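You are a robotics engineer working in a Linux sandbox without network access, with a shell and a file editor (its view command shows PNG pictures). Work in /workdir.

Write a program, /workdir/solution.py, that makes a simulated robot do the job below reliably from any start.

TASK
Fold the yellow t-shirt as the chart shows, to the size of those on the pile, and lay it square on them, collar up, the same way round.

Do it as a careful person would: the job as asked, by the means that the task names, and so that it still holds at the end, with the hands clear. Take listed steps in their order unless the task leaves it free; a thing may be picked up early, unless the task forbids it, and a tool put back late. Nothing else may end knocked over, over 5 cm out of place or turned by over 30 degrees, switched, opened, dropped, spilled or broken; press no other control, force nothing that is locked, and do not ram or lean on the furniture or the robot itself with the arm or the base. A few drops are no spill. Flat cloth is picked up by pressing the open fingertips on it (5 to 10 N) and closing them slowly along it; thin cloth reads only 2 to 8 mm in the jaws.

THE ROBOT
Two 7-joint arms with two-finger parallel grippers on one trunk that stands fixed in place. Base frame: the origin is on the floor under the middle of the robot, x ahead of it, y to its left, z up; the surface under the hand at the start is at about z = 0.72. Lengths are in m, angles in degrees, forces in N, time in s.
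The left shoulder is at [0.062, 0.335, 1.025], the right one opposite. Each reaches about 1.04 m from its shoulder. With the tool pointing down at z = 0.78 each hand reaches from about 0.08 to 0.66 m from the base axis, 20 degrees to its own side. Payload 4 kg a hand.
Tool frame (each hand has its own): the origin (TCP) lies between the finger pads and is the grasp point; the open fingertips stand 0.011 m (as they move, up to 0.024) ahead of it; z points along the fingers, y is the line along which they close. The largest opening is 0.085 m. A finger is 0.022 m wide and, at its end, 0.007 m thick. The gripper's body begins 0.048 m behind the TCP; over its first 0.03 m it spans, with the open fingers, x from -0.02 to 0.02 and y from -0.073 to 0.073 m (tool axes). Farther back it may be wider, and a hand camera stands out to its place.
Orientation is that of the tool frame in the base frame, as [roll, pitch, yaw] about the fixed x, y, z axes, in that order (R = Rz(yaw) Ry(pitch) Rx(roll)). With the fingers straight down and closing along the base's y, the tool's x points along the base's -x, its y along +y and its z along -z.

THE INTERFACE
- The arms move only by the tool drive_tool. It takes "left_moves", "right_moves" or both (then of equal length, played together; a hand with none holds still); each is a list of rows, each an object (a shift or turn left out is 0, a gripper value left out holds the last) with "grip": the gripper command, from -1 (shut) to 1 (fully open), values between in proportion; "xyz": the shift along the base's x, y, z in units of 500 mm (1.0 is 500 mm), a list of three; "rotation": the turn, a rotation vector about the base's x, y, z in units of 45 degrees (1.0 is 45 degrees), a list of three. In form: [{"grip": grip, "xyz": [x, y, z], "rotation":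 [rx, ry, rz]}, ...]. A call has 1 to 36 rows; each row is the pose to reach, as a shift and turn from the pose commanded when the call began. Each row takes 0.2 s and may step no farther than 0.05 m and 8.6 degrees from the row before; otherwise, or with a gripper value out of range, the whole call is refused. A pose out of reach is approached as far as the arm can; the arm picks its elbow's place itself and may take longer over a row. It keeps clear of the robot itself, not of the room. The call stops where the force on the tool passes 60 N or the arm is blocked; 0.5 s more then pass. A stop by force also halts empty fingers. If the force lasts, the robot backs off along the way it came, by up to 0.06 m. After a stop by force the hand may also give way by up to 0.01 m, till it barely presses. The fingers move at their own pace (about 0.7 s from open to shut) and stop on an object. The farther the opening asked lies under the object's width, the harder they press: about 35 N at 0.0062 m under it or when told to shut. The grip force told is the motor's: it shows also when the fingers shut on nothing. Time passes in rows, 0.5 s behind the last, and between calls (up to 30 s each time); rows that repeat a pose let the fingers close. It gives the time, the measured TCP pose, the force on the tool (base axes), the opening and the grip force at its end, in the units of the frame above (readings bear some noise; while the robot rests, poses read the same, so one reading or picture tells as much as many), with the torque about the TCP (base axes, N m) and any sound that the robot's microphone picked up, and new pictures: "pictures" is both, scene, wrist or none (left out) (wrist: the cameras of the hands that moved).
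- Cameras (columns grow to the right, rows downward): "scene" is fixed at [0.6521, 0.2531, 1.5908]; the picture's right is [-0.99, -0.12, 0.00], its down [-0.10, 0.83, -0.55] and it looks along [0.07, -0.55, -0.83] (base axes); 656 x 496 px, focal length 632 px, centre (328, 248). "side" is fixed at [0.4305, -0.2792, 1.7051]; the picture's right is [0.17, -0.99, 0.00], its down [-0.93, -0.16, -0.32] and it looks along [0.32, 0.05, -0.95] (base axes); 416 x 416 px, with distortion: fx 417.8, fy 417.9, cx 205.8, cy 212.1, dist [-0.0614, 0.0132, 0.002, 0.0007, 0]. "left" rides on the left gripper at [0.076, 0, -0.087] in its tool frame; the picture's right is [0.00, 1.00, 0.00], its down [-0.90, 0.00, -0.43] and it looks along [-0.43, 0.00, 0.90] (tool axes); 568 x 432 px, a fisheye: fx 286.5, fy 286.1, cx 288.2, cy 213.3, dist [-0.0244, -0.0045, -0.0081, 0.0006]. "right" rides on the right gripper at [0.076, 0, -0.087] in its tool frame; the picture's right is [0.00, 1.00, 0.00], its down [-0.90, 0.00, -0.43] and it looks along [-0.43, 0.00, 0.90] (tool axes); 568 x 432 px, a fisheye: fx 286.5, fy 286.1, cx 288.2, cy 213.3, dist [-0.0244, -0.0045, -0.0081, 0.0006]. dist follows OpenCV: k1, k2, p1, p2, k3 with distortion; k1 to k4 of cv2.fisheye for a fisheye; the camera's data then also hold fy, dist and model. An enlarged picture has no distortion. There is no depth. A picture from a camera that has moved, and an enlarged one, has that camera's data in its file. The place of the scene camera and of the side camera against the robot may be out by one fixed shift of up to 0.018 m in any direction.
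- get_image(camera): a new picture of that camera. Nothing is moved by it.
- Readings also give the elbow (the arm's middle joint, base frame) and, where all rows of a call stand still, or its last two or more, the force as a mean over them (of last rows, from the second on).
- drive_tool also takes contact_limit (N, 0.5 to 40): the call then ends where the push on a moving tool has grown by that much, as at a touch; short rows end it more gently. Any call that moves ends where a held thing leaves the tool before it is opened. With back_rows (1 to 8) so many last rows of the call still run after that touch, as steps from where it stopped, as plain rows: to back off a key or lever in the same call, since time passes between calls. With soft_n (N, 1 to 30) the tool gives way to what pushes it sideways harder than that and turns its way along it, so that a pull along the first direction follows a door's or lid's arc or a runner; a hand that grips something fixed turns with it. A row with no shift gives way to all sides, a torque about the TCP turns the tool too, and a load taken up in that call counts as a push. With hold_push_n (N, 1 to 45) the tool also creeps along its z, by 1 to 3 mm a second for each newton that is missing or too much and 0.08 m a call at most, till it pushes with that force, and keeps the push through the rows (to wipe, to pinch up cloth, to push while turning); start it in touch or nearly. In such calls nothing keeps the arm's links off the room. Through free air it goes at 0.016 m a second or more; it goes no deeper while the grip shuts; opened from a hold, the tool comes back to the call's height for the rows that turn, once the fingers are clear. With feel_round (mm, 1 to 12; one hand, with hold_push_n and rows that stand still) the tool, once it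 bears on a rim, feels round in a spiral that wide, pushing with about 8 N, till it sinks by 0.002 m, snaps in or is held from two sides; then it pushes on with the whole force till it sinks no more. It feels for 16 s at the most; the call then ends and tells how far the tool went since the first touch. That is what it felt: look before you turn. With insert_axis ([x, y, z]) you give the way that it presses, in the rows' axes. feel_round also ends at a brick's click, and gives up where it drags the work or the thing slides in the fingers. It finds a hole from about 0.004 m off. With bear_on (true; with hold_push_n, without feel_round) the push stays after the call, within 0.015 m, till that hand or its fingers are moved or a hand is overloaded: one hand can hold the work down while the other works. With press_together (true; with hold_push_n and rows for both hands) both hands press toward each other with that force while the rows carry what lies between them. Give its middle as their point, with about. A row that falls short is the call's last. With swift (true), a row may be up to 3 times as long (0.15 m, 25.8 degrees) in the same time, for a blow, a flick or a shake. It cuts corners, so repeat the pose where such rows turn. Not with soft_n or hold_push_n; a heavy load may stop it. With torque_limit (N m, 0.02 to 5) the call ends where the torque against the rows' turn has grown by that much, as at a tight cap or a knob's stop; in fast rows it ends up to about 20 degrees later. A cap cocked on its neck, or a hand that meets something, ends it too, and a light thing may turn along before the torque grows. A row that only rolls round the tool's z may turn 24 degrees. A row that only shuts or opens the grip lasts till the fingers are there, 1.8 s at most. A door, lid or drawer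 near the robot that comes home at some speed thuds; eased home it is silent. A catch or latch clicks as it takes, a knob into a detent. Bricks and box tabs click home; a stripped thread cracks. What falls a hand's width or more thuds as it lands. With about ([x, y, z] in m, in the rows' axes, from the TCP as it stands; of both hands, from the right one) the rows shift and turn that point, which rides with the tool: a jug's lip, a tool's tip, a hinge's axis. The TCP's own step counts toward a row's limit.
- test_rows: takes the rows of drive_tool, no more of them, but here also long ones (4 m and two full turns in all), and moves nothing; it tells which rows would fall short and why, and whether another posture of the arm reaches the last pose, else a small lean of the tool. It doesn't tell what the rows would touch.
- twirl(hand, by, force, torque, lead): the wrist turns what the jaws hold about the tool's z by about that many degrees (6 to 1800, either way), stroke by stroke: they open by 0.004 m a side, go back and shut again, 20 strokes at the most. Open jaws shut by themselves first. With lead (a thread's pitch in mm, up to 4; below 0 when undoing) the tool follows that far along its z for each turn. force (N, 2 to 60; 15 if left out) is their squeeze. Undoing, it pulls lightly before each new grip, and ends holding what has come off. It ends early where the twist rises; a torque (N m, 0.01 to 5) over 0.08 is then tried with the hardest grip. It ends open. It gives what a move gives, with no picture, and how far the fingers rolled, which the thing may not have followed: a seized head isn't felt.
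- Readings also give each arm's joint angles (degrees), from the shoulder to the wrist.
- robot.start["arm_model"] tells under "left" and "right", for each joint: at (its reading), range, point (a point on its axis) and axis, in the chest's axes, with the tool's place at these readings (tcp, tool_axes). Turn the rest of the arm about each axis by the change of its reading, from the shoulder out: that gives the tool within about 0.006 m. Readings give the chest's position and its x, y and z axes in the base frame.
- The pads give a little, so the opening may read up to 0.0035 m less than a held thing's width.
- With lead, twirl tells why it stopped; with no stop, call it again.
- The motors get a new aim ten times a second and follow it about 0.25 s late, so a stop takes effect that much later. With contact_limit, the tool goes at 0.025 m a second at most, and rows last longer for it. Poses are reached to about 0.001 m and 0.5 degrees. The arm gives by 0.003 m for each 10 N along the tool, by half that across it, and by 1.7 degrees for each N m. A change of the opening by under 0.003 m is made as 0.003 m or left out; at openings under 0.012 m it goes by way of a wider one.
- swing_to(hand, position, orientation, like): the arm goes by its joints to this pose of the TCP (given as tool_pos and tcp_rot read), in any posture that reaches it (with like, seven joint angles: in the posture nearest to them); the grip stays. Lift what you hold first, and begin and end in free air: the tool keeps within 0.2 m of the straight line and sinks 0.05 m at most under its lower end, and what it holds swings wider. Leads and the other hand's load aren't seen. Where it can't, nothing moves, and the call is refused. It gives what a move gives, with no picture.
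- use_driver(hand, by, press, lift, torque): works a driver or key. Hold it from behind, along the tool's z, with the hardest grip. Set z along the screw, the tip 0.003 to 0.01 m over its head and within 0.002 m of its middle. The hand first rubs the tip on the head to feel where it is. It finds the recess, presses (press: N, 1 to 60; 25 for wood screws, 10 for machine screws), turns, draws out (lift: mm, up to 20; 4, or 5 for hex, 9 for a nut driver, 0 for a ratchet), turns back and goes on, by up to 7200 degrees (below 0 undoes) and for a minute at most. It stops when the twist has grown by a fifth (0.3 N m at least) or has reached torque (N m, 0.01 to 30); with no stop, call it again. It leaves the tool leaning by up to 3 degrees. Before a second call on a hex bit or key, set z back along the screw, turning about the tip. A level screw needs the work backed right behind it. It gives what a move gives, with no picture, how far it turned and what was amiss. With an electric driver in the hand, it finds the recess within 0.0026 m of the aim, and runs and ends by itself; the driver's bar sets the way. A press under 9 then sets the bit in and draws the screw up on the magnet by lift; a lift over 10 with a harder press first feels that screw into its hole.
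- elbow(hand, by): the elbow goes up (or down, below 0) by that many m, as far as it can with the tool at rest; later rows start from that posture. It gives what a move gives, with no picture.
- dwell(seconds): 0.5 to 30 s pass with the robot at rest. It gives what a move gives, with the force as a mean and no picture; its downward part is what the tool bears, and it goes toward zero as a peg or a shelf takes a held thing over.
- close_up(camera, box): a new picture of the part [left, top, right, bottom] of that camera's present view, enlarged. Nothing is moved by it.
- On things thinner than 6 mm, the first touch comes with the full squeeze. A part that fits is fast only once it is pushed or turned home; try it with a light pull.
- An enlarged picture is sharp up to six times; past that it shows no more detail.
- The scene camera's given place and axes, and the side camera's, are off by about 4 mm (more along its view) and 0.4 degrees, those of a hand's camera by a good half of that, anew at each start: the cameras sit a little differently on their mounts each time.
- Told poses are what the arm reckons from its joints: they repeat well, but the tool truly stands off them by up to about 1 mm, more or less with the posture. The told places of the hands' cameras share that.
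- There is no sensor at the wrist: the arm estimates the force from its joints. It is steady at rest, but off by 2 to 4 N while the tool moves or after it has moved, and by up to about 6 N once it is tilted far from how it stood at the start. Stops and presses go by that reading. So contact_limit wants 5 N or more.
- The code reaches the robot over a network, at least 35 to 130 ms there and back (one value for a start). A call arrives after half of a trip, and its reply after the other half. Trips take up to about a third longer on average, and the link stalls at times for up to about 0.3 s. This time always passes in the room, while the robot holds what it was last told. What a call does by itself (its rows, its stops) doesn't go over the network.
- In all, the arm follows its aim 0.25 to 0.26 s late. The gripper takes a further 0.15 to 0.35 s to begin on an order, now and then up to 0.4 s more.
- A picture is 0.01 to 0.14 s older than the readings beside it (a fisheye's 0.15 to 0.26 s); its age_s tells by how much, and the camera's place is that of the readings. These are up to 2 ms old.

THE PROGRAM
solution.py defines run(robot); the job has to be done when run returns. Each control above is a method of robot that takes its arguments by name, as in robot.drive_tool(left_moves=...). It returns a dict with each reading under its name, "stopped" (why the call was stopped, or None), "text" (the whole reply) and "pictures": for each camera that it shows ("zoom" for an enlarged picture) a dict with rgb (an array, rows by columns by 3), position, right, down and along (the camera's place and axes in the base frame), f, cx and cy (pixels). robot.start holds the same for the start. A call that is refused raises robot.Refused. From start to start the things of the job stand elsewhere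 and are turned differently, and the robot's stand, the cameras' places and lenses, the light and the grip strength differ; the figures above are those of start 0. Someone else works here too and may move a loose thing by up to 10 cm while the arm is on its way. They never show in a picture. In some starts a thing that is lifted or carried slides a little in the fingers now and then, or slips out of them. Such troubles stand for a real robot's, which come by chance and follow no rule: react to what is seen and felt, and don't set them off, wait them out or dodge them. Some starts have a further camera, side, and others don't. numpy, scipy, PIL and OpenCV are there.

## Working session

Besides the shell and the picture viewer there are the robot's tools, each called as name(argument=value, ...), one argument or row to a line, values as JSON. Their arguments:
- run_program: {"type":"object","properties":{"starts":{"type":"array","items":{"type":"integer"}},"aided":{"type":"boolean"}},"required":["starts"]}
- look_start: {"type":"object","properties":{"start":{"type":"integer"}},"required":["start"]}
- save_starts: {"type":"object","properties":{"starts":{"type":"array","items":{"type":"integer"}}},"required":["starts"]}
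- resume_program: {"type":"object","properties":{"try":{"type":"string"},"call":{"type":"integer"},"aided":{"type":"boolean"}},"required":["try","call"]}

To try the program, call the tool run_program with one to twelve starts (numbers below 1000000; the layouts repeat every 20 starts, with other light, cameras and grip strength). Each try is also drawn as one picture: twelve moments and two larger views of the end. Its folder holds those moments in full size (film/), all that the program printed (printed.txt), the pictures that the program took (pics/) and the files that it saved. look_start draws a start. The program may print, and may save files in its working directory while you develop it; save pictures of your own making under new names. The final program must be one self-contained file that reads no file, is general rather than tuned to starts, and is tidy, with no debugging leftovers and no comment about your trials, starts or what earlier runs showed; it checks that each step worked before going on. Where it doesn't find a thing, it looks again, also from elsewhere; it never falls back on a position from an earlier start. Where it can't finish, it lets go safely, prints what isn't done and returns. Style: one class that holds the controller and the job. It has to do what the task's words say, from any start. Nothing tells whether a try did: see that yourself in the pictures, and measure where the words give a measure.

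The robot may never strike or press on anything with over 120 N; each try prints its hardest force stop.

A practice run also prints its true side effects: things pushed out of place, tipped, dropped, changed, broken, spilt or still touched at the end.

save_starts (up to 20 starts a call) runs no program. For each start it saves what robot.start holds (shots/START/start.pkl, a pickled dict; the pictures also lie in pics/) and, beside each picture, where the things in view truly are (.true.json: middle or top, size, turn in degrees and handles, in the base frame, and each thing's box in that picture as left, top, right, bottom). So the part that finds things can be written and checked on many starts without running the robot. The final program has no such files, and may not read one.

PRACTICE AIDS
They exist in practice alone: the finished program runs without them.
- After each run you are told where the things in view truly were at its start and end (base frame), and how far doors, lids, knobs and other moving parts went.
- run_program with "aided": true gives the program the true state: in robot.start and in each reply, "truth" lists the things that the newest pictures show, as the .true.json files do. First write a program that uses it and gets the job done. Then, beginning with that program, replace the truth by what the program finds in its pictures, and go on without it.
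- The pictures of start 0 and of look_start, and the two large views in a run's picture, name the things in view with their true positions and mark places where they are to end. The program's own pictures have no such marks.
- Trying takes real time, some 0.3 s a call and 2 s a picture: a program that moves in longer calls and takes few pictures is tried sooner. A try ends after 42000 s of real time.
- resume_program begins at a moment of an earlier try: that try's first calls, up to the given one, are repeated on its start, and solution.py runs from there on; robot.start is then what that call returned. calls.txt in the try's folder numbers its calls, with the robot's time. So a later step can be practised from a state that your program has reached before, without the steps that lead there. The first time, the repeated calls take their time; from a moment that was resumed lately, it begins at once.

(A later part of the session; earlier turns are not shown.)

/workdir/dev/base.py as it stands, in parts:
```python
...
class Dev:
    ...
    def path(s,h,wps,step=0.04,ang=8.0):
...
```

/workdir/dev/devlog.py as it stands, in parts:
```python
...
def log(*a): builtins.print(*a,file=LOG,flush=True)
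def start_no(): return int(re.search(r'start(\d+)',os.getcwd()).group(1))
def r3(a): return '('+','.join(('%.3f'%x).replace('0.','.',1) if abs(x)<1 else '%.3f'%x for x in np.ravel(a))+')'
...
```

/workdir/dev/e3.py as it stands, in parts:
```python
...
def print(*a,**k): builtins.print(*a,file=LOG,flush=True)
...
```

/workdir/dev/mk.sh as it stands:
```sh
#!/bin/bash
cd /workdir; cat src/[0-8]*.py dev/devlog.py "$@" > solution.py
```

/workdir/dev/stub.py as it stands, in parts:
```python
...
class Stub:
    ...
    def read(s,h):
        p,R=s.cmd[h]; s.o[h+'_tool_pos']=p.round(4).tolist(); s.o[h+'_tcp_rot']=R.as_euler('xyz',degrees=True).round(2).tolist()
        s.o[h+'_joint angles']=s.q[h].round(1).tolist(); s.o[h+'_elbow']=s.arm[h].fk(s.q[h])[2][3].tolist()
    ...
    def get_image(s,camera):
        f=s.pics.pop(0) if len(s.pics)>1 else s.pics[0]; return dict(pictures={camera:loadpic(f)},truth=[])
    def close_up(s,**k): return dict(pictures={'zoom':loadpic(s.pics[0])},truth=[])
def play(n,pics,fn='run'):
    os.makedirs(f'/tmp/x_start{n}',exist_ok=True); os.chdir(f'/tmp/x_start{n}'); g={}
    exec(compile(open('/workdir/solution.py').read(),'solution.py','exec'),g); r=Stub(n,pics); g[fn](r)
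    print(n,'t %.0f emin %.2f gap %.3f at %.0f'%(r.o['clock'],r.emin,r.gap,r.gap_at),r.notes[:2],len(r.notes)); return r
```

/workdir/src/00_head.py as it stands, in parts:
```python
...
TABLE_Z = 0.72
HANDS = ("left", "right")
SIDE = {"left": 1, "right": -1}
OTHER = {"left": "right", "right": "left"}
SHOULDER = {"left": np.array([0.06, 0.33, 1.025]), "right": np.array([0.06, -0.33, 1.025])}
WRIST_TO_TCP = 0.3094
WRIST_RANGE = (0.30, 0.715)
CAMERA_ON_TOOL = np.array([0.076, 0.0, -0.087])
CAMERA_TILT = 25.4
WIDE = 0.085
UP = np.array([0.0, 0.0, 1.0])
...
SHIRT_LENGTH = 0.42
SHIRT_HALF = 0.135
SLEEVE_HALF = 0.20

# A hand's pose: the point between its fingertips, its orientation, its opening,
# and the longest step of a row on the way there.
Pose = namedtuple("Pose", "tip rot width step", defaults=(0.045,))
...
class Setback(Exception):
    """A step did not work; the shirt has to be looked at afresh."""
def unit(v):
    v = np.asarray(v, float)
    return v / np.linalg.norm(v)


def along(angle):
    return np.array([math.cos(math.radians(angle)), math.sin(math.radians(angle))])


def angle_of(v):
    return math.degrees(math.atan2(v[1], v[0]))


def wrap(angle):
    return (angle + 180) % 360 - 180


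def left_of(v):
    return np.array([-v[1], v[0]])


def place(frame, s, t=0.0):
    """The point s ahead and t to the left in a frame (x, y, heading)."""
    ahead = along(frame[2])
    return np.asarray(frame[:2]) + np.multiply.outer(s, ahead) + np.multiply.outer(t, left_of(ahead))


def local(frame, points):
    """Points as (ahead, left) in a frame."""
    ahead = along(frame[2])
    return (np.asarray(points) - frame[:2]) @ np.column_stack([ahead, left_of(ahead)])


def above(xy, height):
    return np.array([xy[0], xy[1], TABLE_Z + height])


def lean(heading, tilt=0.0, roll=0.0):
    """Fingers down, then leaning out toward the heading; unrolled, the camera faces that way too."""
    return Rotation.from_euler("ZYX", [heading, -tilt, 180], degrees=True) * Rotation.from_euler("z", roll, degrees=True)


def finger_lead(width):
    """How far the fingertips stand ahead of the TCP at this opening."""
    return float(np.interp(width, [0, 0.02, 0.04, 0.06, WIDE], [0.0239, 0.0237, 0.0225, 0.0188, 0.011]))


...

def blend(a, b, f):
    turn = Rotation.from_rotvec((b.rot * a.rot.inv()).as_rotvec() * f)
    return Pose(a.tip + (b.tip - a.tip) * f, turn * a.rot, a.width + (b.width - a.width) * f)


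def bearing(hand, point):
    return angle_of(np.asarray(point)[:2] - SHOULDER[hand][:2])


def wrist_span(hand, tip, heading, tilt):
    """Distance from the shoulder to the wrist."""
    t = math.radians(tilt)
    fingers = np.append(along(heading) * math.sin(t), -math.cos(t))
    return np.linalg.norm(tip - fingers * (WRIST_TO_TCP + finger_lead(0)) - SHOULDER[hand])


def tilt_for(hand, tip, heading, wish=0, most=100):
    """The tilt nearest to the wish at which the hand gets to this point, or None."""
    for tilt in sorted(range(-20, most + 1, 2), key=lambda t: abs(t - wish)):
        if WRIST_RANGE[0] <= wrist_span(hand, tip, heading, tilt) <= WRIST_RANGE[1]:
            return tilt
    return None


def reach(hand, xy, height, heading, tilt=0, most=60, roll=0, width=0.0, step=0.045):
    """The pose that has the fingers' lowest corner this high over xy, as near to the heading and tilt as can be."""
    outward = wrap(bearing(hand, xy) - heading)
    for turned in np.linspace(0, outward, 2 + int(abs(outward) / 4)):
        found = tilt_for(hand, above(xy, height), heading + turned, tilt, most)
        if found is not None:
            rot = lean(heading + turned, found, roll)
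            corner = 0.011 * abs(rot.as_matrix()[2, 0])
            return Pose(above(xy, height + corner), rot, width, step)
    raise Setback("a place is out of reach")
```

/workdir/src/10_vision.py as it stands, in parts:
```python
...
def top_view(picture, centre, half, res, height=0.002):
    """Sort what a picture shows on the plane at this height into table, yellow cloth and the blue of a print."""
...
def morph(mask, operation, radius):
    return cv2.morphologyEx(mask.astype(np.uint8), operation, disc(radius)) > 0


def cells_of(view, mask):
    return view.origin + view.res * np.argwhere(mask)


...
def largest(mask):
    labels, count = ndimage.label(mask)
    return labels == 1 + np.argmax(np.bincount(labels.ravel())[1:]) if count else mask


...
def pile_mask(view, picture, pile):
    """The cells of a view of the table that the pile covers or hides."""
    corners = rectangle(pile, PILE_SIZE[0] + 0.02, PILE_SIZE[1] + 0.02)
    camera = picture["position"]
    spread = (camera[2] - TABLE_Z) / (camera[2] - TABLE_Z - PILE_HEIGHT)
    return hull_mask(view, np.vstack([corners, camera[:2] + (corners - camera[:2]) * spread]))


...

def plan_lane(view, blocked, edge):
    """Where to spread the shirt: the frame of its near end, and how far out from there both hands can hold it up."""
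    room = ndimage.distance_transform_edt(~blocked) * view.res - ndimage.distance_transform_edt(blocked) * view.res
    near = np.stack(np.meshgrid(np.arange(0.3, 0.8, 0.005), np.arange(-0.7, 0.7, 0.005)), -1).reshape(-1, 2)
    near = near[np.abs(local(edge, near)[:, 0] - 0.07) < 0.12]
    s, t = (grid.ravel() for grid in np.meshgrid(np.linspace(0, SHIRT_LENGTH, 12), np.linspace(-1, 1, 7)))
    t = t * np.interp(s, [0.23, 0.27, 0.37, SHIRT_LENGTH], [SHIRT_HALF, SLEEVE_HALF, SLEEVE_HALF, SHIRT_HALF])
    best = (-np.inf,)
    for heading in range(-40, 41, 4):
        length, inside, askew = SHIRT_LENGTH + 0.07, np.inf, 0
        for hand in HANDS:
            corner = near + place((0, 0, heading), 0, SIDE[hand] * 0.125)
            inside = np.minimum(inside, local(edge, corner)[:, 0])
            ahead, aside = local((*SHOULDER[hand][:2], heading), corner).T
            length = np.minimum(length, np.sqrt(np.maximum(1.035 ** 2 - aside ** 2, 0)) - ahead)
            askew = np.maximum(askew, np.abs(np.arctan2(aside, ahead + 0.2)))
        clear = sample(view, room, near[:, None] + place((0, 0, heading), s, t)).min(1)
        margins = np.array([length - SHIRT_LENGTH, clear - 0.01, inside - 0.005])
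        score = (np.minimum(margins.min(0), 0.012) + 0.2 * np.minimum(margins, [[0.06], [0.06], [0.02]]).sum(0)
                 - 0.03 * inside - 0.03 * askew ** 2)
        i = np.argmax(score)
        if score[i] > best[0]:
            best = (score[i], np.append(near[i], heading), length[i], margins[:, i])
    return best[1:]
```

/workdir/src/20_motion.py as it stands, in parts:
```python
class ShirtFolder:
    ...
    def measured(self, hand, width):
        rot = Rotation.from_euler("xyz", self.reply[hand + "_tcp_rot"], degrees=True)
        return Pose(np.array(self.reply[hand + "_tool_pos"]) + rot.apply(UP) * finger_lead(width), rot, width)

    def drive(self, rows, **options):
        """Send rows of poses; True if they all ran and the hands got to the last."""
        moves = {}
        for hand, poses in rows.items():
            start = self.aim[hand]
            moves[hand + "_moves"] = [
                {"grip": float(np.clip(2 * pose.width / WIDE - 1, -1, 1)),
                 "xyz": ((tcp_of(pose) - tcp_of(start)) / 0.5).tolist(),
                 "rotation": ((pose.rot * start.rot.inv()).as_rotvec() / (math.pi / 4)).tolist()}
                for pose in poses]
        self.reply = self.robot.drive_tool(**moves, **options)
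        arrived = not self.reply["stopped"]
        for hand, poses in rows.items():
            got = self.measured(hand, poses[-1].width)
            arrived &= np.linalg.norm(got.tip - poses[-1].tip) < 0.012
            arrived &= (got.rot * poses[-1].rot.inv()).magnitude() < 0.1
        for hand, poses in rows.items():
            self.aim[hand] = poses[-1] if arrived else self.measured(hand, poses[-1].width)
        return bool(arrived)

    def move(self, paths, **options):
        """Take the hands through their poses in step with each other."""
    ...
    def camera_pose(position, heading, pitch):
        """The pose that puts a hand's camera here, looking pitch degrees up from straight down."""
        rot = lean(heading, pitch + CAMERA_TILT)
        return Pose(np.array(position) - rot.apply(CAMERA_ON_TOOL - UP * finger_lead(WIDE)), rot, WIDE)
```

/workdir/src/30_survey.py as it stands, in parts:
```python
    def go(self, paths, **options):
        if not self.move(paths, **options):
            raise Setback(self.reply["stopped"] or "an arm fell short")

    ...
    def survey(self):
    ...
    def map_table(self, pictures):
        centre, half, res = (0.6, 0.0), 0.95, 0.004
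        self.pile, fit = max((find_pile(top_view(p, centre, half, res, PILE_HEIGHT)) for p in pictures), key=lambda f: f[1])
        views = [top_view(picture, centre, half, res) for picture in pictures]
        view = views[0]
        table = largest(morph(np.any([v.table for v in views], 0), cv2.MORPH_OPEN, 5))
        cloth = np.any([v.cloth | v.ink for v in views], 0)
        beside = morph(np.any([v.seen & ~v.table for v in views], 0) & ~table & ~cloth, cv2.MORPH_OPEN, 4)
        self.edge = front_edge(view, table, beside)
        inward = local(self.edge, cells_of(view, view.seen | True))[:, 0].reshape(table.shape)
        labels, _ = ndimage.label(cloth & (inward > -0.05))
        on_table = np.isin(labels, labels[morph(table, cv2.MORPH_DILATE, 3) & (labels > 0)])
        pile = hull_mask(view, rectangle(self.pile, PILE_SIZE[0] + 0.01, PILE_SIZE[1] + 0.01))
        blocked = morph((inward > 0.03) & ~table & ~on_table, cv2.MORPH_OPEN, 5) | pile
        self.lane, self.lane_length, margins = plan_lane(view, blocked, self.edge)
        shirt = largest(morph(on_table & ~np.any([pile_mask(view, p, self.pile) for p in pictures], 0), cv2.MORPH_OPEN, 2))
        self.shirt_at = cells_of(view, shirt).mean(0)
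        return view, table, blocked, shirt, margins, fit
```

View /tmp/a.png

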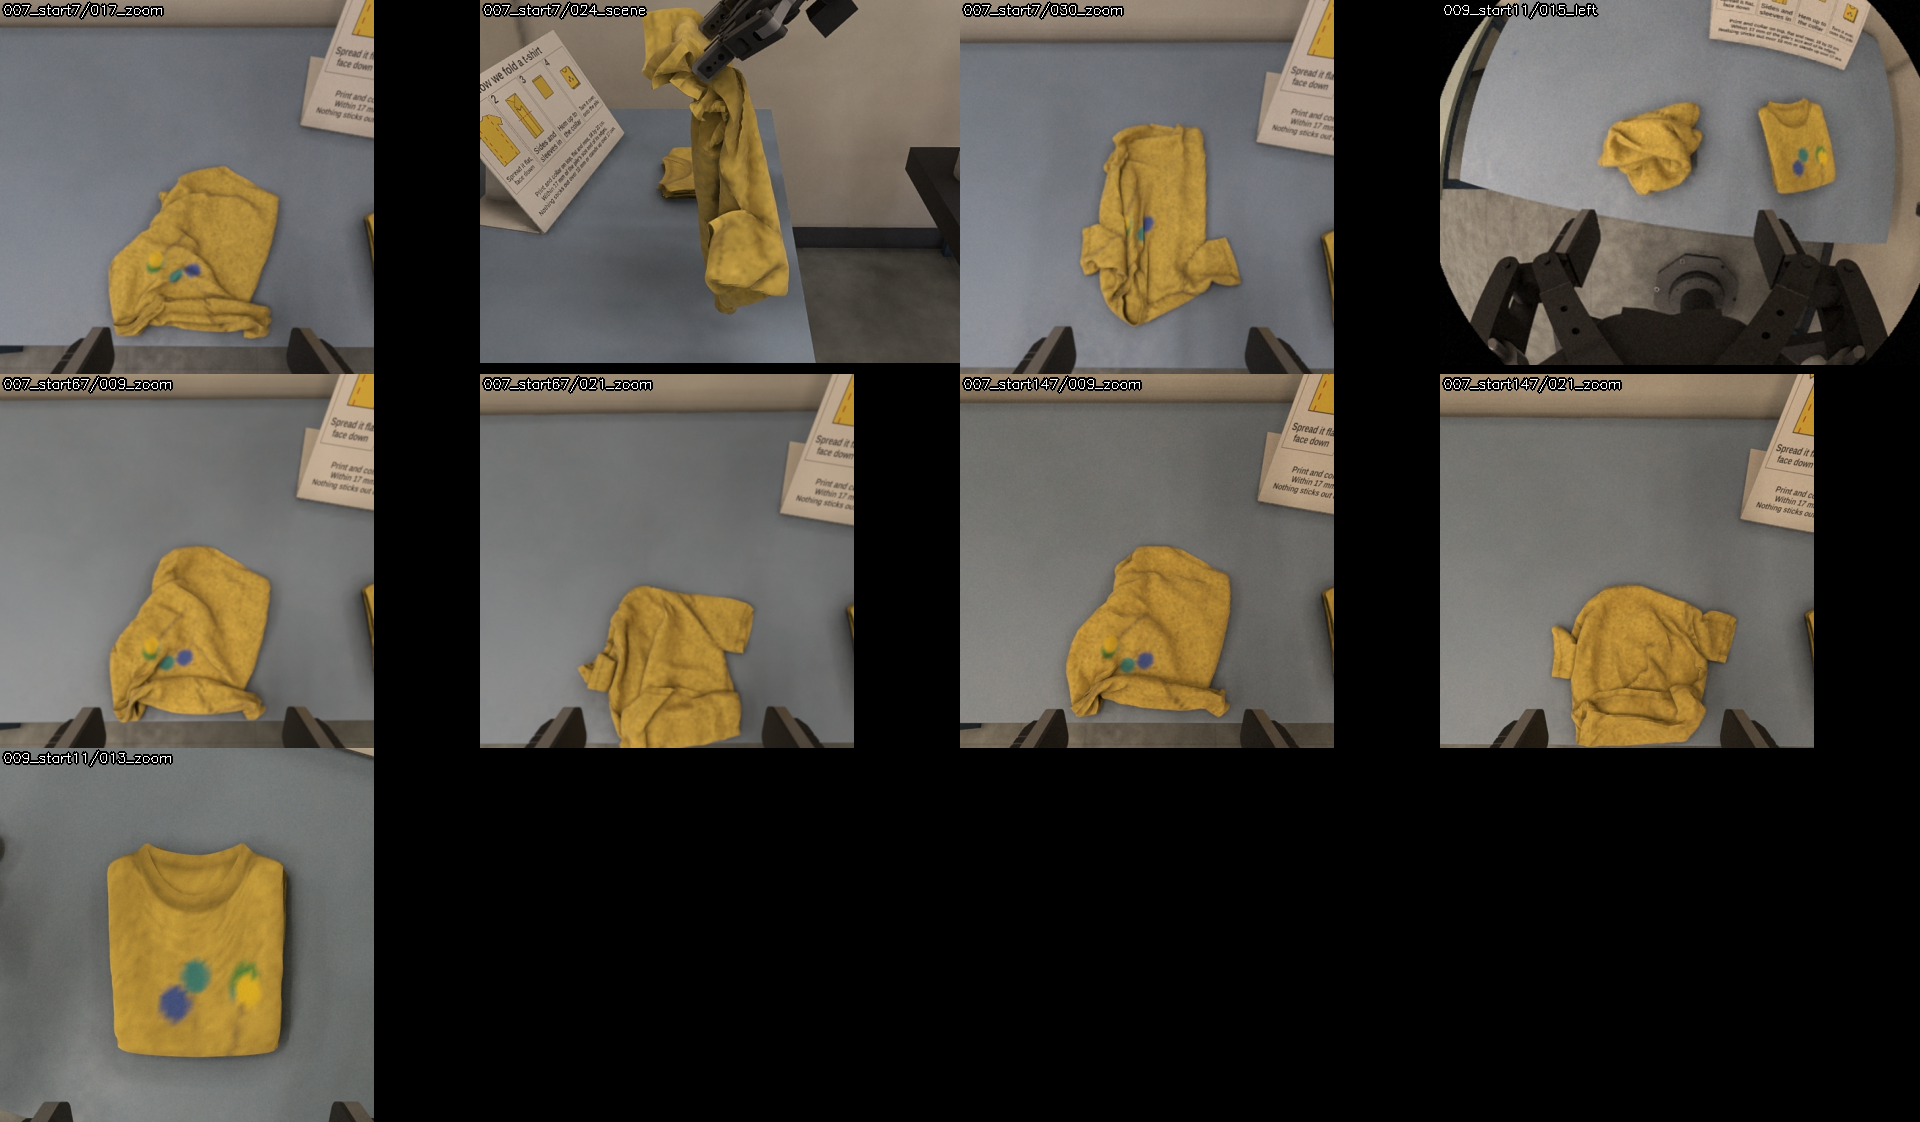

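```bash
cd /workdir && python3 - <<'EOF'
import re
p='src/00_head.py'; s=open(p).read()
s=s.replace("WRIST_RANGE = (0.30, 0.715)\n","WRIST_NEAREST = 0.30\n")
s=s.replace("""    for tilt in sorted(range(-20, most + 1, 2), key=lambda t: abs(t - wish)):
        if WRIST_RANGE[0] <= wrist_span(hand, tip, heading, tilt) <= WRIST_RANGE[1]:""","""    farthest = np.interp(tip[2] - TABLE_Z, [0.1, 0.3], [0.70, 0.715])
    for tilt in sorted(range(-20, most + 1, 2), key=lambda t: abs(t - wish)):
        if WRIST_NEAREST <= wrist_span(hand, tip, heading, tilt) <= farthest:""")
s=s.replace("""def blend(a, b, f):""","""def shifted(pose, by, **changes):
    return pose._replace(tip=pose.tip + by, **changes)


def blend(a, b, f):""")
s=s.replace("SLEEVE_HALF = 0.20\n","SLEEVE_HALF = 0.20\nHANG_HEIGHT = 0.46\n")
open(p,'w').write(s)

p='src/10_vision.py'; s=open(p).read()
s=s.replace("def plan_lane(view, blocked, edge):","def plan_lane(view, blocked, edge, pile, shirt):")
s=s.replace("""    near = near[np.abs(local(edge, near)[:, 0] - 0.07) < 0.12]
""","""    near = near[np.abs(local(edge, near)[:, 0] - 0.07) < 0.12]
    beside = (*pile[:2], edge[2])
    near = near[local(beside, near)[:, 1] * local(beside, shirt)[1] > 0]
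""")
s+='''

def widest_pair(points):
    """The two points of an outline that lie farthest apart."""
    hull = cv2.convexHull(points.astype(np.float32))[:, 0].astype(float)
    i, j = np.unravel_index(np.argmax(np.linalg.norm(hull[:, None] - hull, axis=2)), (len(hull),) * 2)
    return hull[i], hull[j]


def corner_toward(points, heading, inset):
    """A place on the cloth, just inside its outermost point in this direction."""
    depth = points @ along(heading)
    tip = points[np.argmax(depth)]
    inward = points[np.linalg.norm(points - tip, axis=1) < 0.04].mean(0) - tip
    return tip + unit(inward) * inset
'''
open(p,'w').write(s)

p='src/20_motion.py'; s=open(p).read()
s=s.replace("np.linalg.norm(got.tip - poses[-1].tip) < 0.012","np.linalg.norm(got.tip - poses[-1].tip) < 0.025")
s=s.replace("(got.rot * poses[-1].rot.inv()).magnitude() < 0.1\n","(got.rot * poses[-1].rot.inv()).magnitude() < 0.15\n")
open(p,'w').write(s)

p='src/30_survey.py'; s=open(p).read()
s=s.replace("""        self.lane, self.lane_length, margins = plan_lane(view, blocked, self.edge)
""","")
s=s.replace("""        return view, table""","""        self.lane, self.lane_length, margins = plan_lane(view, blocked, self.edge, self.pile, self.shirt_at)
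        return view, table""")
open(p,'w').write(s)
EOF
cat > src/40_spread.py <<'EOF'

    def parked(self, hand, busy):
        """A pose of waiting, well to its own side of the place where the other hand is busy."""
        heading = bearing(hand, busy + SIDE[hand] * 0.40 * left_of(along(self.lane[2])))
        if hand == "right":
            heading = max(heading, min(bearing(hand, self.pile), 10))
        return Pose(above(SHOULDER[hand][:2] + 0.54 * along(heading), 0.32), lean(heading, 10), WIDE)

    def clear_of_table(self, hand):
        pose = self.aim[hand]
        return pose._replace(tip=above(pose.tip, max(0.10, pose.tip[2] - TABLE_Z)), step=0.045)

    def look_from(self, hand, xy, height, heading, pitch):
        other = OTHER[hand]
        self.go({hand: [self.clear_of_table(hand), self.camera_pose(above(xy, height), heading, pitch)],
                 other: [self.clear_of_table(other), self.parked(other, xy)]})
        return self.picture(hand)

    def see_shirt(self, middle, height=0.54):
        """The table round this place from above, and which of it the shirt covers."""
        xy = middle - 0.25 * height * along(self.lane[2])
        picture = self.look_from("left" if xy[1] > -0.02 else "right", xy, height, self.lane[2], 2)
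        view = top_view(picture, middle, 0.45, 0.002, 0.006)
        shirt = (view.cloth | view.ink) & ~pile_mask(view, picture, self.pile)
        return view, ndimage.binary_fill_holes(largest(morph(shirt, cv2.MORPH_OPEN, 2)))

    # ---- taking hold of cloth and letting go ----

    def holds(self, hand):
        return self.reply[hand + "_grip_width"] > 0.0012

    def pinch(self, grips):
        """Set the open fingertips on the cloth at these poses and close them along it."""
        self.go({hand: [self.clear_of_table(hand), shifted(pose, UP * 0.09), shifted(pose, UP * 0.045),
                        shifted(pose, UP * 0.03)] for hand, pose in grips.items()})
        rows = {}
        for hand, pose in grips.items():
            self.aim[hand] = self.measured(hand, pose.width)
            across = np.cross(pose.rot.apply([0, 1, 0]), UP) * 0.0015
            rows[hand] = [shifted(pose, UP * 0.01), shifted(pose, UP * 0.003), pose]
            rows[hand] += [shifted(pose, across * (k % 2), width=pose.width * max(0, 1 - k / 4)) for k in range(1, 7)]
        self.go(rows)
        if not all(self.holds(hand) for hand in grips):
            raise Setback("the fingers shut on nothing")

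    def letting_go(self, pose, away):
        """Poses that open the fingers a little and draw them off the cloth in this direction."""
        away = np.append(away, 0)
        return [shifted(pose, away * back + UP * rise, width=0.03, step=0.045)
                for back, rise in ((0.002, 0), (0.004, 0), (0.006, 0.001), (0.015, 0.005), (0.035, 0.03))]

    # ---- spreading the shirt ----

    def pair(self, s, height, half, tilt, most=100, **more):
        """Poses of both hands side by side in the lane."""
        return {hand: reach(hand, place(self.lane, s, SIDE[hand] * half), height, self.lane[2] - SIDE[hand] * 20,
                            tilt, most, **more) for hand in HANDS}

    def go_pairs(self, *pairs, **options):
        return self.go({hand: [pair[hand] for pair in pairs] for hand in HANDS}, **options)

    def take_corners(self, a, b, height=0.001):
        """Pinch the cloth at two places, the left one with the left hand."""
        spots = dict(zip(HANDS, sorted((a, b), key=lambda spot: -local(self.lane, spot)[1])))
        apart = np.linalg.norm(a - b)
        heading = self.lane[2] + np.clip(wrap(angle_of(spots["left"] - spots["right"]) - 90 - self.lane[2]), -20, 20)
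        self.pinch({hand: reach(hand, spot, height, heading - SIDE[hand] * 20, 25 if apart < 0.18 else 10, width=0.04)
                    for hand, spot in spots.items()})

    def hold_up(self):
        """Lift the shirt clear of the table and draw it taut between the hands; gives half their distance."""
        left, right = (self.aim[hand].tip[:2] for hand in HANDS)
        s = local(self.lane, (left + right) / 2)[0]
        half = max(0.06, np.linalg.norm(left - right) / 2 - 0.012)
        self.go_pairs({hand: shifted(self.aim[hand], UP * 0.06, step=0.03) for hand in HANDS},
                      self.pair((s + 0.25) / 2, 0.25, half, 30), self.pair(0.25, HANG_HEIGHT, half, 45),
                      self.pair(0.25, HANG_HEIGHT + 0.002, half, 45))
        self.move({hand: [pose] for hand, pose in self.pair(0.25, HANG_HEIGHT, SLEEVE_HALF, 45).items()}, contact_limit=5)
        if not all(self.holds(hand) for hand in HANDS):
            raise Setback("the cloth slipped from the fingers")
        return np.linalg.norm(self.aim["left"].tip - self.aim["right"].tip) / 2 - 0.006

    def shake(self, half):
        poses = [self.pair(0.25 + out, HANG_HEIGHT + 0.02, half - 0.01, 45) for out in (0.0, 0.07, 0.07, -0.06, -0.06, 0.07, 0.07, -0.06, -0.06, 0.0)]
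        if not self.drive({hand: [pair[hand] for pair in poses] for hand in HANDS}, swift=True):
            raise Setback("the shake was stopped")

    def lay_down(self, half, end):
        """Draw the hanging shirt toward the robot onto the table, till the held end is at this place of the lane."""
        far = min(self.lane_length, end + SHIRT_LENGTH + 0.13)
        for far in np.arange(far, 0.2, -0.01):
            try:
                way = [self.pair(far, HANG_HEIGHT, half, 45), self.pair(far - 0.02, HANG_HEIGHT - 0.04, half, 45),
                       self.pair((far + end) / 2, 0.22, half, 35)]
                break
            except Setback:
                continue
        way += [self.pair(end + 0.04, 0.045, half, 30), self.pair(end, 0.015, half, 30, step=0.02)]
        self.go({hand: [pair[hand] for pair in way] + self.letting_go(way[-1][hand], -along(self.lane[2])) for hand in HANDS})

    def let_go(self):
        """Lower whatever the hands hold into the lane and open them."""
        for hand in HANDS:
            self.aim[hand] = self.measured(hand, self.aim[hand].width)
        if any(self.holds(hand) and self.aim[hand].width == 0 and self.aim[hand].tip[2] > TABLE_Z + 0.08 for hand in HANDS):
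            self.move({hand: [self.pair(0.3, 0.3, 0.11, 35)[hand], self.pair(0.06, 0.05, 0.11, 25)[hand]] for hand in HANDS})
        self.move({hand: [shifted(self.aim[hand], UP * rise, width=0.04) for rise in (0.002, 0.004, 0.006, 0.008, 0.05)]
                   for hand in HANDS})
EOF
cat > dev/e5.py <<'EOF'

PLANS={0:('H F45 F30 F45 N45',0.008,0),2:('H F45 F30 F45 D30',0.008,1),11:('H F45 F30 F45 N45',0.014,1),14:('H F45 F30 F45 D30',0.014,0),
       1:('H F45 N45 F30 F45',0.008,1),12:('H F45 N45 N45 F30',0.014,0),18:('H N30 F45 N45 N45',0.008,0),19:('H F45 F50 F45 N45',0.008,1)}
def truth(d,tag):
    T=[t for t in d.truth if 'lies_open' in t]
    if T:
        T=T[0]; log('TRUTH',tag,'open',T['lies_open'],'top',T['top_z'],'own',[r3(local(d.lane,p[:2])) for p in T['own_corners']],'neck',r3(local(d.lane,T['neck'][:2])) if 'neck' in T else None)
def picture(self,hand):
    o=self.robot.get_image(camera=hand); self.truth=o.get('truth',[]); return o['pictures'][hand]
ShirtFolder.picture=picture
def trial(robot):
    plan,inset,shake=PLANS[start_no()%20]; plan=plan.split()
    d=ShirtFolder(robot); d.survey(); log('PILE',r3(d.pile),'EDGE',r3(d.edge),'LANE',r3(d.lane),d.lane_length,'SHIRT',r3(d.shirt_at))
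    view,m=d.see_shirt(d.shirt_at,0.45); L=d.lane; notes=[]; fails=0; i=0
    while i<len(plan) and fails<3:
        st=plan[i]; pts=cells_of(view,m); nxt=plan[i+1][0] if i+1<len(plan) else 'N'
        if st=='H':
            a,b=widest_pair(pts); h=angle_of(a-b); a,b=corner_toward(pts,h,0.018),corner_toward(pts,h+180,0.018)
        else:
            th=int(st[1:]); base=L[2]+(180 if st[0]=='N' else 0); a,b=[corner_toward(pts,base+k*th,inset) for k in(1,-1)]
            while np.linalg.norm(a-b)<0.13 and th<90: th+=5; a,b=[corner_toward(pts,base+k*th,inset) for k in(1,-1)]
        log('STEP',st,r3(local(L,a)),r3(local(L,b)),'area %.4f'%(m.sum()*view.res**2)); notes.append((st,a,b)); pickle.dump((L,notes),open('notes.pkl','wb'))
        try:
            d.take_corners(a,b)
            if st[0]=='D':
                s=0.405-np.mean([local(L,p)[0] for p in(a,b)]); W={}
                for h in HANDS:
                    p=d.aim[h].tip[:2]; q=p+place((0,0,L[2]),s,SIDE[h]*0.004)
                    e=reach(h,q,0.012,L[2]-SIDE[h]*20,10,step=0.025); W[h]=[shifted(d.aim[h],UP*0.012),e]+d.letting_go(e,along(L[2])*0.3)
                d.go(W)
            else:
                half=d.hold_up(); log('HALF %.3f'%half)
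                if shake: d.shake(half)
                d.lay_down(half,{'N':0.015,'F':-0.05,'D':-0.09}[nxt])
            i+=1
        except Setback as e:
            log('SETBACK',e); fails+=1; d.let_go()
        view,m=d.see_shirt(place(L,0.2)); truth(d,st); robot.close_up(camera='left' if place(L,0.065)[1]>-0.02 else 'right',box=[154,10,424,280])
    log('END area %.4f'%(m.sum()*view.res**2))
def run(robot):
    try: trial(robot)
    except Exception:
        import traceback; log(traceback.format_exc()); print('EXC')
EOF
dev/mk.sh dev/e5.py; cat > /tmp/t.py <<'EOF'
import sys,glob; sys.path.insert(0,'/workdir/dev')
from stub import *
for n in (2,11,14,1,12,18,19):
    P=sorted(f for f in glob.glob(f'/workdir/runs/009_start{n}/pics/*.png') if '000_' not in f and 'zoom' not in f)
    play(n,P[:4]+[P[5]],'trial'); print(open('log.txt').read().count('SETBACK'), [l for l in open('log.txt') if l.startswith(('PILE','SETB'))])
EOF
python3 /tmp/t.py
```

```text
2 t 129 emin -0.31 gap 0.106 at 60 [] 0
3 ['PILE (.719,-.039,-4.835) EDGE (.527,.247,.116) LANE (.545,.275,.000) 0.43196510293467477 SHIRT (.695,.316)\n', 'SETBACK a place is out of reach\n', 'SETBACK a place is out of reach\n', 'SETBACK a place is out of reach\n']
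11 t 121 emin -0.41 gap 0.082 at 62 [] 0
0 ['PILE (.694,-.114,19.816) EDGE (.481,.235,.390) LANE (.520,.145,8.000) 0.47439297978176953 SHIRT (.665,.232)\n']
14 t 118 emin -0.30 gap 0.081 at 55 [] 0
3 ['PILE (.672,.076,-32.921) EDGE (.474,.273,.160) LANE (.500,.390,-4.000) 0.43708408388408887 SHIRT (.652,.417)\n', 'SETBACK a place is out of reach\n', 'SETBACK a place is out of reach\n', 'SETBACK a place is out of reach\n']
1 t 121 emin -0.74 gap 0.102 at 61 [] 0
0 ['PILE (.383,-.508,-28.838) EDGE (.428,-.245,-44.611) LANE (.580,-.270,12.000) 0.48000955645671134 SHIRT (.614,-.240)\n']
12 t 104 emin -0.32 gap 0.091 at 92 [] 0
0 ['PILE (.697,-.112,-7.701) EDGE (.530,.163,-.202) LANE (.550,.230,.000) 0.44914855054991093 SHIRT (.728,.228)\n']
18 t 105 emin -0.31 gap 0.103 at 74 ['short left t=104 [   6.    2.    4.   98.  175.  -52. -175.]', 'short left t=105 [  17.    3.   11.   91.  175.  -58. -175.]'] 2
0 ['PILE (.741,-.091,14.987) EDGE (.481,.235,.326) LANE (.500,.290,.000) 0.46895544445258625 SHIRT (.617,.310)\n']
19 t 118 emin -0.32 gap 0.098 at 99 ['short left t=74 [  -3.    1.   -6.  105.  175.  -46. -175.]', 'short left t=74 [   7.    2.   -0.   98.  175.  -52. -175.]'] 7
0 ['PILE (.637,-.139,1.670) EDGE (.484,.295,.154) LANE (.505,.260,.000) 0.4796621004453458 SHIRT (.658,.213)\n']
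```

```bash
cd /workdir && python3 - <<'EOF'
p='src/00_head.py'; s=open(p).read()
a=s.index("def wrist_span"); b=s.index("def reach(")
s=s[:a]+'''def arm_posture(hand, tip, heading, tilt):
    """The distance from shoulder to wrist, and how far the wrist bends down when the elbow is up."""
    t = math.radians(tilt)
    fingers = np.append(along(heading) * math.sin(t), -math.cos(t))
    wrist = tip - fingers * (WRIST_TO_TCP + finger_lead(0)) - SHOULDER[hand]
    span = np.linalg.norm(wrist)
    opening = np.clip((FOREARM ** 2 + span ** 2 - UPPER_ARM ** 2) / (2 * FOREARM * span), -1, 1)
    forearm = math.asin(wrist[2] / span) - math.acos(opening)
    return span, math.degrees(forearm - math.atan2(fingers[2], fingers[:2] @ unit(wrist[:2])))


def tilt_for(hand, tip, heading, wish=0, most=100):
    """The tilt nearest to the wish at which the hand gets to this point, or None."""
    farthest = np.interp(tip[2] - TABLE_Z, [0.1, 0.3], [0.70, 0.715])
    for tilt in sorted(range(-30, most + 1, 2), key=lambda t: abs(t - wish)):
        span, bend = arm_posture(hand, tip, heading, tilt)
        if 0.3 <= span <= farthest and (bend > 18 or span > farthest - 0.02):
            return tilt
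    return None


'''+s[b:]
s=s.replace("WRIST_TO_TCP = 0.3094\nWRIST_NEAREST = 0.30\n","UPPER_ARM, FOREARM, WRIST_TO_TCP = 0.4208, 0.3143, 0.3094\n")
s=s.replace('raise Setback("a place is out of reach")','raise Setback(f"the {hand} hand does not reach {np.round(xy, 2)}")')
open(p,'w').write(s)
EOF
dev/mk.sh dev/e5.py; python3 /tmp/t.py; grep -h STEP /tmp/x_start2/log.txt /tmp/x_start14/log.txt
```

```text
2 t 129 emin -0.31 gap 0.106 at 60 [] 0
3 ['PILE (.719,-.039,-4.835) EDGE (.527,.247,.116) LANE (.545,.275,.000) 0.43196510293467477 SHIRT (.695,.316)\n', 'SETBACK the right hand does not reach [0.96 0.2 ]\n', 'SETBACK the right hand does not reach [0.96 0.2 ]\n', 'SETBACK the right hand does not reach [0.96 0.2 ]\n']
11 t 121 emin -0.31 gap 0.082 at 62 [] 0
0 ['PILE (.694,-.114,19.816) EDGE (.481,.235,.390) LANE (.520,.145,8.000) 0.47439297978176953 SHIRT (.665,.232)\n']
14 t 118 emin -0.30 gap 0.081 at 55 [] 0
3 ['PILE (.672,.076,-32.921) EDGE (.474,.273,.160) LANE (.500,.390,-4.000) 0.43708408388408887 SHIRT (.652,.417)\n', 'SETBACK the right hand does not reach [0.94 0.32]\n', 'SETBACK the right hand does not reach [0.94 0.32]\n', 'SETBACK the right hand does not reach [0.94 0.32]\n']
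1 t 121 emin -0.72 gap 0.102 at 61 [] 0
0 ['PILE (.383,-.508,-28.838) EDGE (.428,-.245,-44.611) LANE (.580,-.270,12.000) 0.48000955645671134 SHIRT (.614,-.240)\n']
12 t 104 emin -0.32 gap 0.091 at 92 [] 0
0 ['PILE (.697,-.112,-7.701) EDGE (.530,.163,-.202) LANE (.550,.230,.000) 0.44914855054991093 SHIRT (.728,.228)\n']
18 t 105 emin -0.31 gap 0.103 at 74 [] 0
0 ['PILE (.741,-.091,14.987) EDGE (.481,.235,.326) LANE (.500,.290,.000) 0.46895544445258625 SHIRT (.617,.310)\n']
19 t 118 emin -0.32 gap 0.105 at 82 [] 0
0 ['PILE (.637,-.139,1.670) EDGE (.484,.295,.154) LANE (.505,.260,.000) 0.4796621004453458 SHIRT (.658,.213)\n']
STEP H (.140,.154) (.215,-.062) area 0.0339
STEP F45 (.200,.128) (.222,-.069) area 0.0339
STEP F30 (.206,.123) (.225,-.066) area 0.0339
STEP F45 (.200,.128) (.222,-.069) area 0.0339
STEP D30 (.206,.123) (.225,-.066) area 0.0339
STEP D30 (.206,.123) (.225,-.066) area 0.0339
STEP D30 (.206,.123) (.225,-.066) area 0.0339
STEP H (.093,.137) (.246,-.032) area 0.0337
STEP F45 (.173,.117) (.246,-.036) area 0.0337
STEP F30 (.178,.109) (.249,-.032) area 0.0337
STEP F45 (.173,.117) (.246,-.036) area 0.0337
STEP D30 (.178,.109) (.249,-.032) area 0.0337
STEP D30 (.178,.109) (.249,-.032) area 0.0337
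STEP D30 (.178,.109) (.249,-.032) area 0.0337
```

```bash
cd /workdir && python3 - <<'EOF'
p='dev/e5.py'; s=open(p).read()
s=s.replace("2:('H F45 F30 F45 D30',0.008,1),11:('H F45 F30 F45 N45',0.014,1),14:('H F45 F30 F45 D30',0.014,0)","2:('H F45 F30 F45 N45',0.008,1),11:('H F45 F30 F45 D30',0.014,1),14:('H F45 F30 F45 N45',0.014,0)")
s=s.replace("{0:('H F45 F30 F45 N45',0.008,0)","{0:('H F45 F30 F45 D30',0.008,0)")
open(p,'w').write(s)
EOF
dev/mk.sh dev/e5.py; python3 /tmp/t.py | cut -c1-200
```

```text
2 t 118 emin -0.31 gap 0.106 at 60 [] 0
0 ['PILE (.719,-.039,-4.835) EDGE (.527,.247,.116) LANE (.545,.275,.000) 0.43196510293467477 SHIRT (.695,.316)\n']
11 t 131 emin -0.31 gap 0.082 at 62 [] 0
3 ['PILE (.694,-.114,19.816) EDGE (.481,.235,.390) LANE (.520,.145,8.000) 0.47439297978176953 SHIRT (.665,.232)\n', 'SETBACK the right hand does not reach [0.95 0.18]\n', 'SETBACK the right hand does 
14 t 105 emin -0.30 gap 0.081 at 55 [] 0
0 ['PILE (.672,.076,-32.921) EDGE (.474,.273,.160) LANE (.500,.390,-4.000) 0.43708408388408887 SHIRT (.652,.417)\n']
1 t 121 emin -0.72 gap 0.102 at 61 [] 0
0 ['PILE (.383,-.508,-28.838) EDGE (.428,-.245,-44.611) LANE (.580,-.270,12.000) 0.48000955645671134 SHIRT (.614,-.240)\n']
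12 t 104 emin -0.32 gap 0.091 at 92 [] 0
0 ['PILE (.697,-.112,-7.701) EDGE (.530,.163,-.202) LANE (.550,.230,.000) 0.44914855054991093 SHIRT (.728,.228)\n']
18 t 105 emin -0.31 gap 0.103 at 74 [] 0
0 ['PILE (.741,-.091,14.987) EDGE (.481,.235,.326) LANE (.500,.290,.000) 0.46895544445258625 SHIRT (.617,.310)\n']
19 t 118 emin -0.32 gap 0.105 at 82 [] 0
0 ['PILE (.637,-.139,1.670) EDGE (.484,.295,.154) LANE (.505,.260,.000) 0.4796621004453458 SHIRT (.658,.213)\n']
```

run_program(
  starts=[0,2,11,14,1,12,18,19],
  aided=true,
)

```text
start 0: the program ran to its end; ended at 150 s after 59 calls; force stops 0; side effects: none; picture: runs/010_start0/film.png
truly, at the start (base frame, m): yellow t-shirt middle [0.665, -0.122, 0.746], its own corners (two of the hem, then the upper outer ends) [[0.681, -0.131, 0.721], [0.656, -0.069, 0.721], [0.64, -0.03, 0.725], [0.719, -0.205, 0.721]], the middle of its top edge [0.682, -0.008, 0.721], 24% lying open; folded yellow t-shirt middle [0.693, -0.445, 0.751], turned -105.0 degrees; folded yellow t-shirt middle [0.701, -0.457, 0.73], turned -107.0 degrees
truly, at the end (base frame, m): yellow t-shirt middle [0.613, 0.092, 0.714], its own corners (two of the hem, then the upper outer ends) [[0.463, -0.05, 0.622], [0.45, 0.233, 0.628], [0.742, 0.27, 0.735], [0.727, -0.098, 0.721]], the middle of its top edge [0.805, 0.088, 0.722], 72% lying open; folded yellow t-shirt middle [0.693, -0.445, 0.751], turned -105.0 degrees; folded yellow t-shirt middle [0.701, -0.457, 0.73], turned -107.0 degrees

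start 2: the program ran to its end; ended at 167 s after 54 calls; force stops 0; side effects: none; picture: runs/010_start2/film.png
truly, at the start (base frame, m): yellow t-shirt middle [0.688, 0.31, 0.746], its own corners (two of the hem, then the upper outer ends) [[0.704, 0.3, 0.721], [0.681, 0.363, 0.721], [0.666, 0.402, 0.725], [0.74, 0.226, 0.721]], the middle of its top edge [0.708, 0.423, 0.721], 24% lying open
truly, at the end (base frame, m): yellow t-shirt middle [0.712, 0.296, 0.727], its own corners (two of the hem, then the upper outer ends) [[0.549, 0.148, 0.742], [0.505, 0.378, 0.696], [0.812, 0.454, 0.723], [0.866, 0.159, 0.738]], the middle of its top edge [0.89, 0.351, 0.722], 73% lying open; folded yellow t-shirt middle [0.724, -0.049, 0.751], turned -92.0 degrees; folded yellow t-shirt middle [0.733, -0.056, 0.73], turned -96.0 degrees

start 11: the program ran to its end; ended at 152 s after 51 calls; force stops 0; side effects: none; picture: runs/010_start11/film.png
truly, at the start (base frame, m): yellow t-shirt middle [0.657, 0.228, 0.746], its own corners (two of the hem, then the upper outer ends) [[0.676, 0.224, 0.721], [0.634, 0.276, 0.721], [0.607, 0.309, 0.725], [0.734, 0.165, 0.721]], the middle of its top edge [0.64, 0.342, 0.721], 24% lying open; folded yellow t-shirt middle [0.713, -0.107, 0.751], turned -71.0 degrees
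truly, at the end (base frame, m): yellow t-shirt middle [0.739, 0.288, 0.728], its own corners (two of the hem, then the upper outer ends) [[0.571, 0.232, 0.725], [0.489, 0.349, 0.723], [0.787, 0.408, 0.721], [0.903, 0.138, 0.733]], the middle of its top edge [0.918, 0.366, 0.732], 71% lying open; folded yellow t-shirt middle [0.713, -0.107, 0.751], turned -71.0 degrees; folded yellow t-shirt middle [0.726, -0.108, 0.73], turned -74.0 degrees

start 14: the program ran to its end; ended at 161 s after 61 calls; force stops 0; side effects: none; picture: runs/010_start14/film.png
truly, at the start (base frame, m): yellow t-shirt middle [0.652, 0.41, 0.746], its own corners (two of the hem, then the upper outer ends) [[0.67, 0.406, 0.721], [0.628, 0.458, 0.721], [0.6, 0.49, 0.725], [0.728, 0.348, 0.721]], the middle of its top edge [0.633, 0.524, 0.721], 24% lying open; folded yellow t-shirt middle [0.703, 0.064, 0.751], turned -121.0 degrees; folded yellow t-shirt middle [0.706, 0.057, 0.73], turned -124.0 degrees
truly, at the end (base frame, m): yellow t-shirt middle [0.681, 0.407, 0.727], its own corners (two of the hem, then the upper outer ends) [[0.503, 0.26, 0.75], [0.525, 0.491, 0.751], [0.757, 0.521, 0.721], [0.818, 0.204, 0.726]], the middle of its top edge [0.879, 0.453, 0.722], 74% lying open; folded yellow t-shirt middle [0.711, 0.092, 0.751], turned -113.0 degrees; folded yellow t-shirt middle [0.713, 0.097, 0.73], turned -119.0 degrees

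start 1: the program ran to its end; ended at 160 s after 54 calls; force stops 0; side effects: none; picture: runs/010_start1/film.png
truly, at the start (base frame, m): yellow t-shirt middle [0.603, -0.242, 0.746], its own corners (two of the hem, then the upper outer ends) [[0.61, -0.259, 0.721], [0.63, -0.195, 0.721], [0.642, -0.155, 0.725], [0.594, -0.34, 0.721]], the middle of its top edge [0.688, -0.164, 0.721], 24% lying open; folded yellow t-shirt middle [0.4, -0.53, 0.751], turned -118.0 degrees; folded yellow t-shirt middle [0.409, -0.539, 0.73], turned -121.0 degrees
truly, at the end (base frame, m): yellow t-shirt middle [0.735, -0.236, 0.729], its own corners (two of the hem, then the upper outer ends) [[0.61, -0.409, 0.732], [0.598, -0.176, 0.728], [0.788, -0.052, 0.727], [0.894, -0.375, 0.725]], the middle of its top edge [0.899, -0.144, 0.725], 68% lying open

start 12: the program ran to its end; ended at 136 s after 49 calls; force stops 0; side effects: none; picture: runs/010_start12/film.png
truly, at the start (base frame, m): yellow t-shirt middle [0.721, 0.219, 0.746], its own corners (two of the hem, then the upper outer ends) [[0.738, 0.212, 0.721], [0.708, 0.271, 0.721], [0.689, 0.309, 0.725], [0.782, 0.142, 0.721]], the middle of its top edge [0.729, 0.334, 0.721], 24% lying open; folded yellow t-shirt middle [0.724, -0.128, 0.751], turned -97.0 degrees
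truly, at the end (base frame, m): yellow t-shirt middle [0.685, 0.234, 0.729], its own corners (two of the hem, then the upper outer ends) [[0.803, 0.053, 0.721], [0.898, 0.261, 0.722], [0.71, 0.409, 0.745], [0.574, 0.103, 0.744]], the middle of its top edge [0.578, 0.306, 0.738], 75% lying open; folded yellow t-shirt middle [0.724, -0.128, 0.751], turned -97.0 degrees; folded yellow t-shirt middle [0.733, -0.144, 0.73], turned -100.0 degrees

start 18: the program ran to its end; ended at 136 s after 49 calls; force stops 0; side effects: none; picture: runs/010_start18/film.png
truly, at the start (base frame, m): yellow t-shirt middle [0.61, 0.299, 0.746], its own corners (two of the hem, then the upper outer ends) [[0.626, 0.29, 0.721], [0.601, 0.352, 0.721], [0.585, 0.391, 0.725], [0.664, 0.216, 0.721]], the middle of its top edge [0.627, 0.413, 0.721], 24% lying open
truly, at the end (base frame, m): yellow t-shirt middle [0.701, 0.286, 0.726], its own corners (two of the hem, then the upper outer ends) [[0.496, 0.163, 0.74], [0.508, 0.416, 0.745], [0.777, 0.444, 0.721], [0.815, 0.111, 0.721]], the middle of its top edge [0.905, 0.288, 0.724], 83% lying open; folded yellow t-shirt middle [0.736, -0.094, 0.751], turned -76.0 degrees; folded yellow t-shirt middle [0.749, -0.093, 0.73], turned -79.0 degrees

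start 19: the program ran to its end; ended at 166 s after 54 calls; force stops 0; side effects: none; picture: runs/010_start19/film.png
truly, at the start (base frame, m): yellow t-shirt middle [0.653, 0.205, 0.746], its own corners (two of the hem, then the upper outer ends) [[0.668, 0.194, 0.721], [0.65, 0.258, 0.721], [0.638, 0.298, 0.725], [0.698, 0.117, 0.721]], the middle of its top edge [0.682, 0.316, 0.721], 24% lying open; folded yellow t-shirt middle [0.621, -0.153, 0.751], turned -87.0 degrees; folded yellow t-shirt middle [0.634, -0.158, 0.73], turned -89.0 degrees
truly, at the end (base frame, m): yellow t-shirt middle [0.703, 0.257, 0.725], its own corners (two of the hem, then the upper outer ends) [[0.528, 0.099, 0.74], [0.534, 0.402, 0.749], [0.827, 0.462, 0.725], [0.784, 0.065, 0.721]], the middle of its top edge [0.904, 0.262, 0.723], 87% lying open; folded yellow t-shirt middle [0.621, -0.153, 0.751], turned -87.0 degrees; folded yellow t-shirt middle [0.634, -0.158, 0.73], turned -89.0 degrees
```

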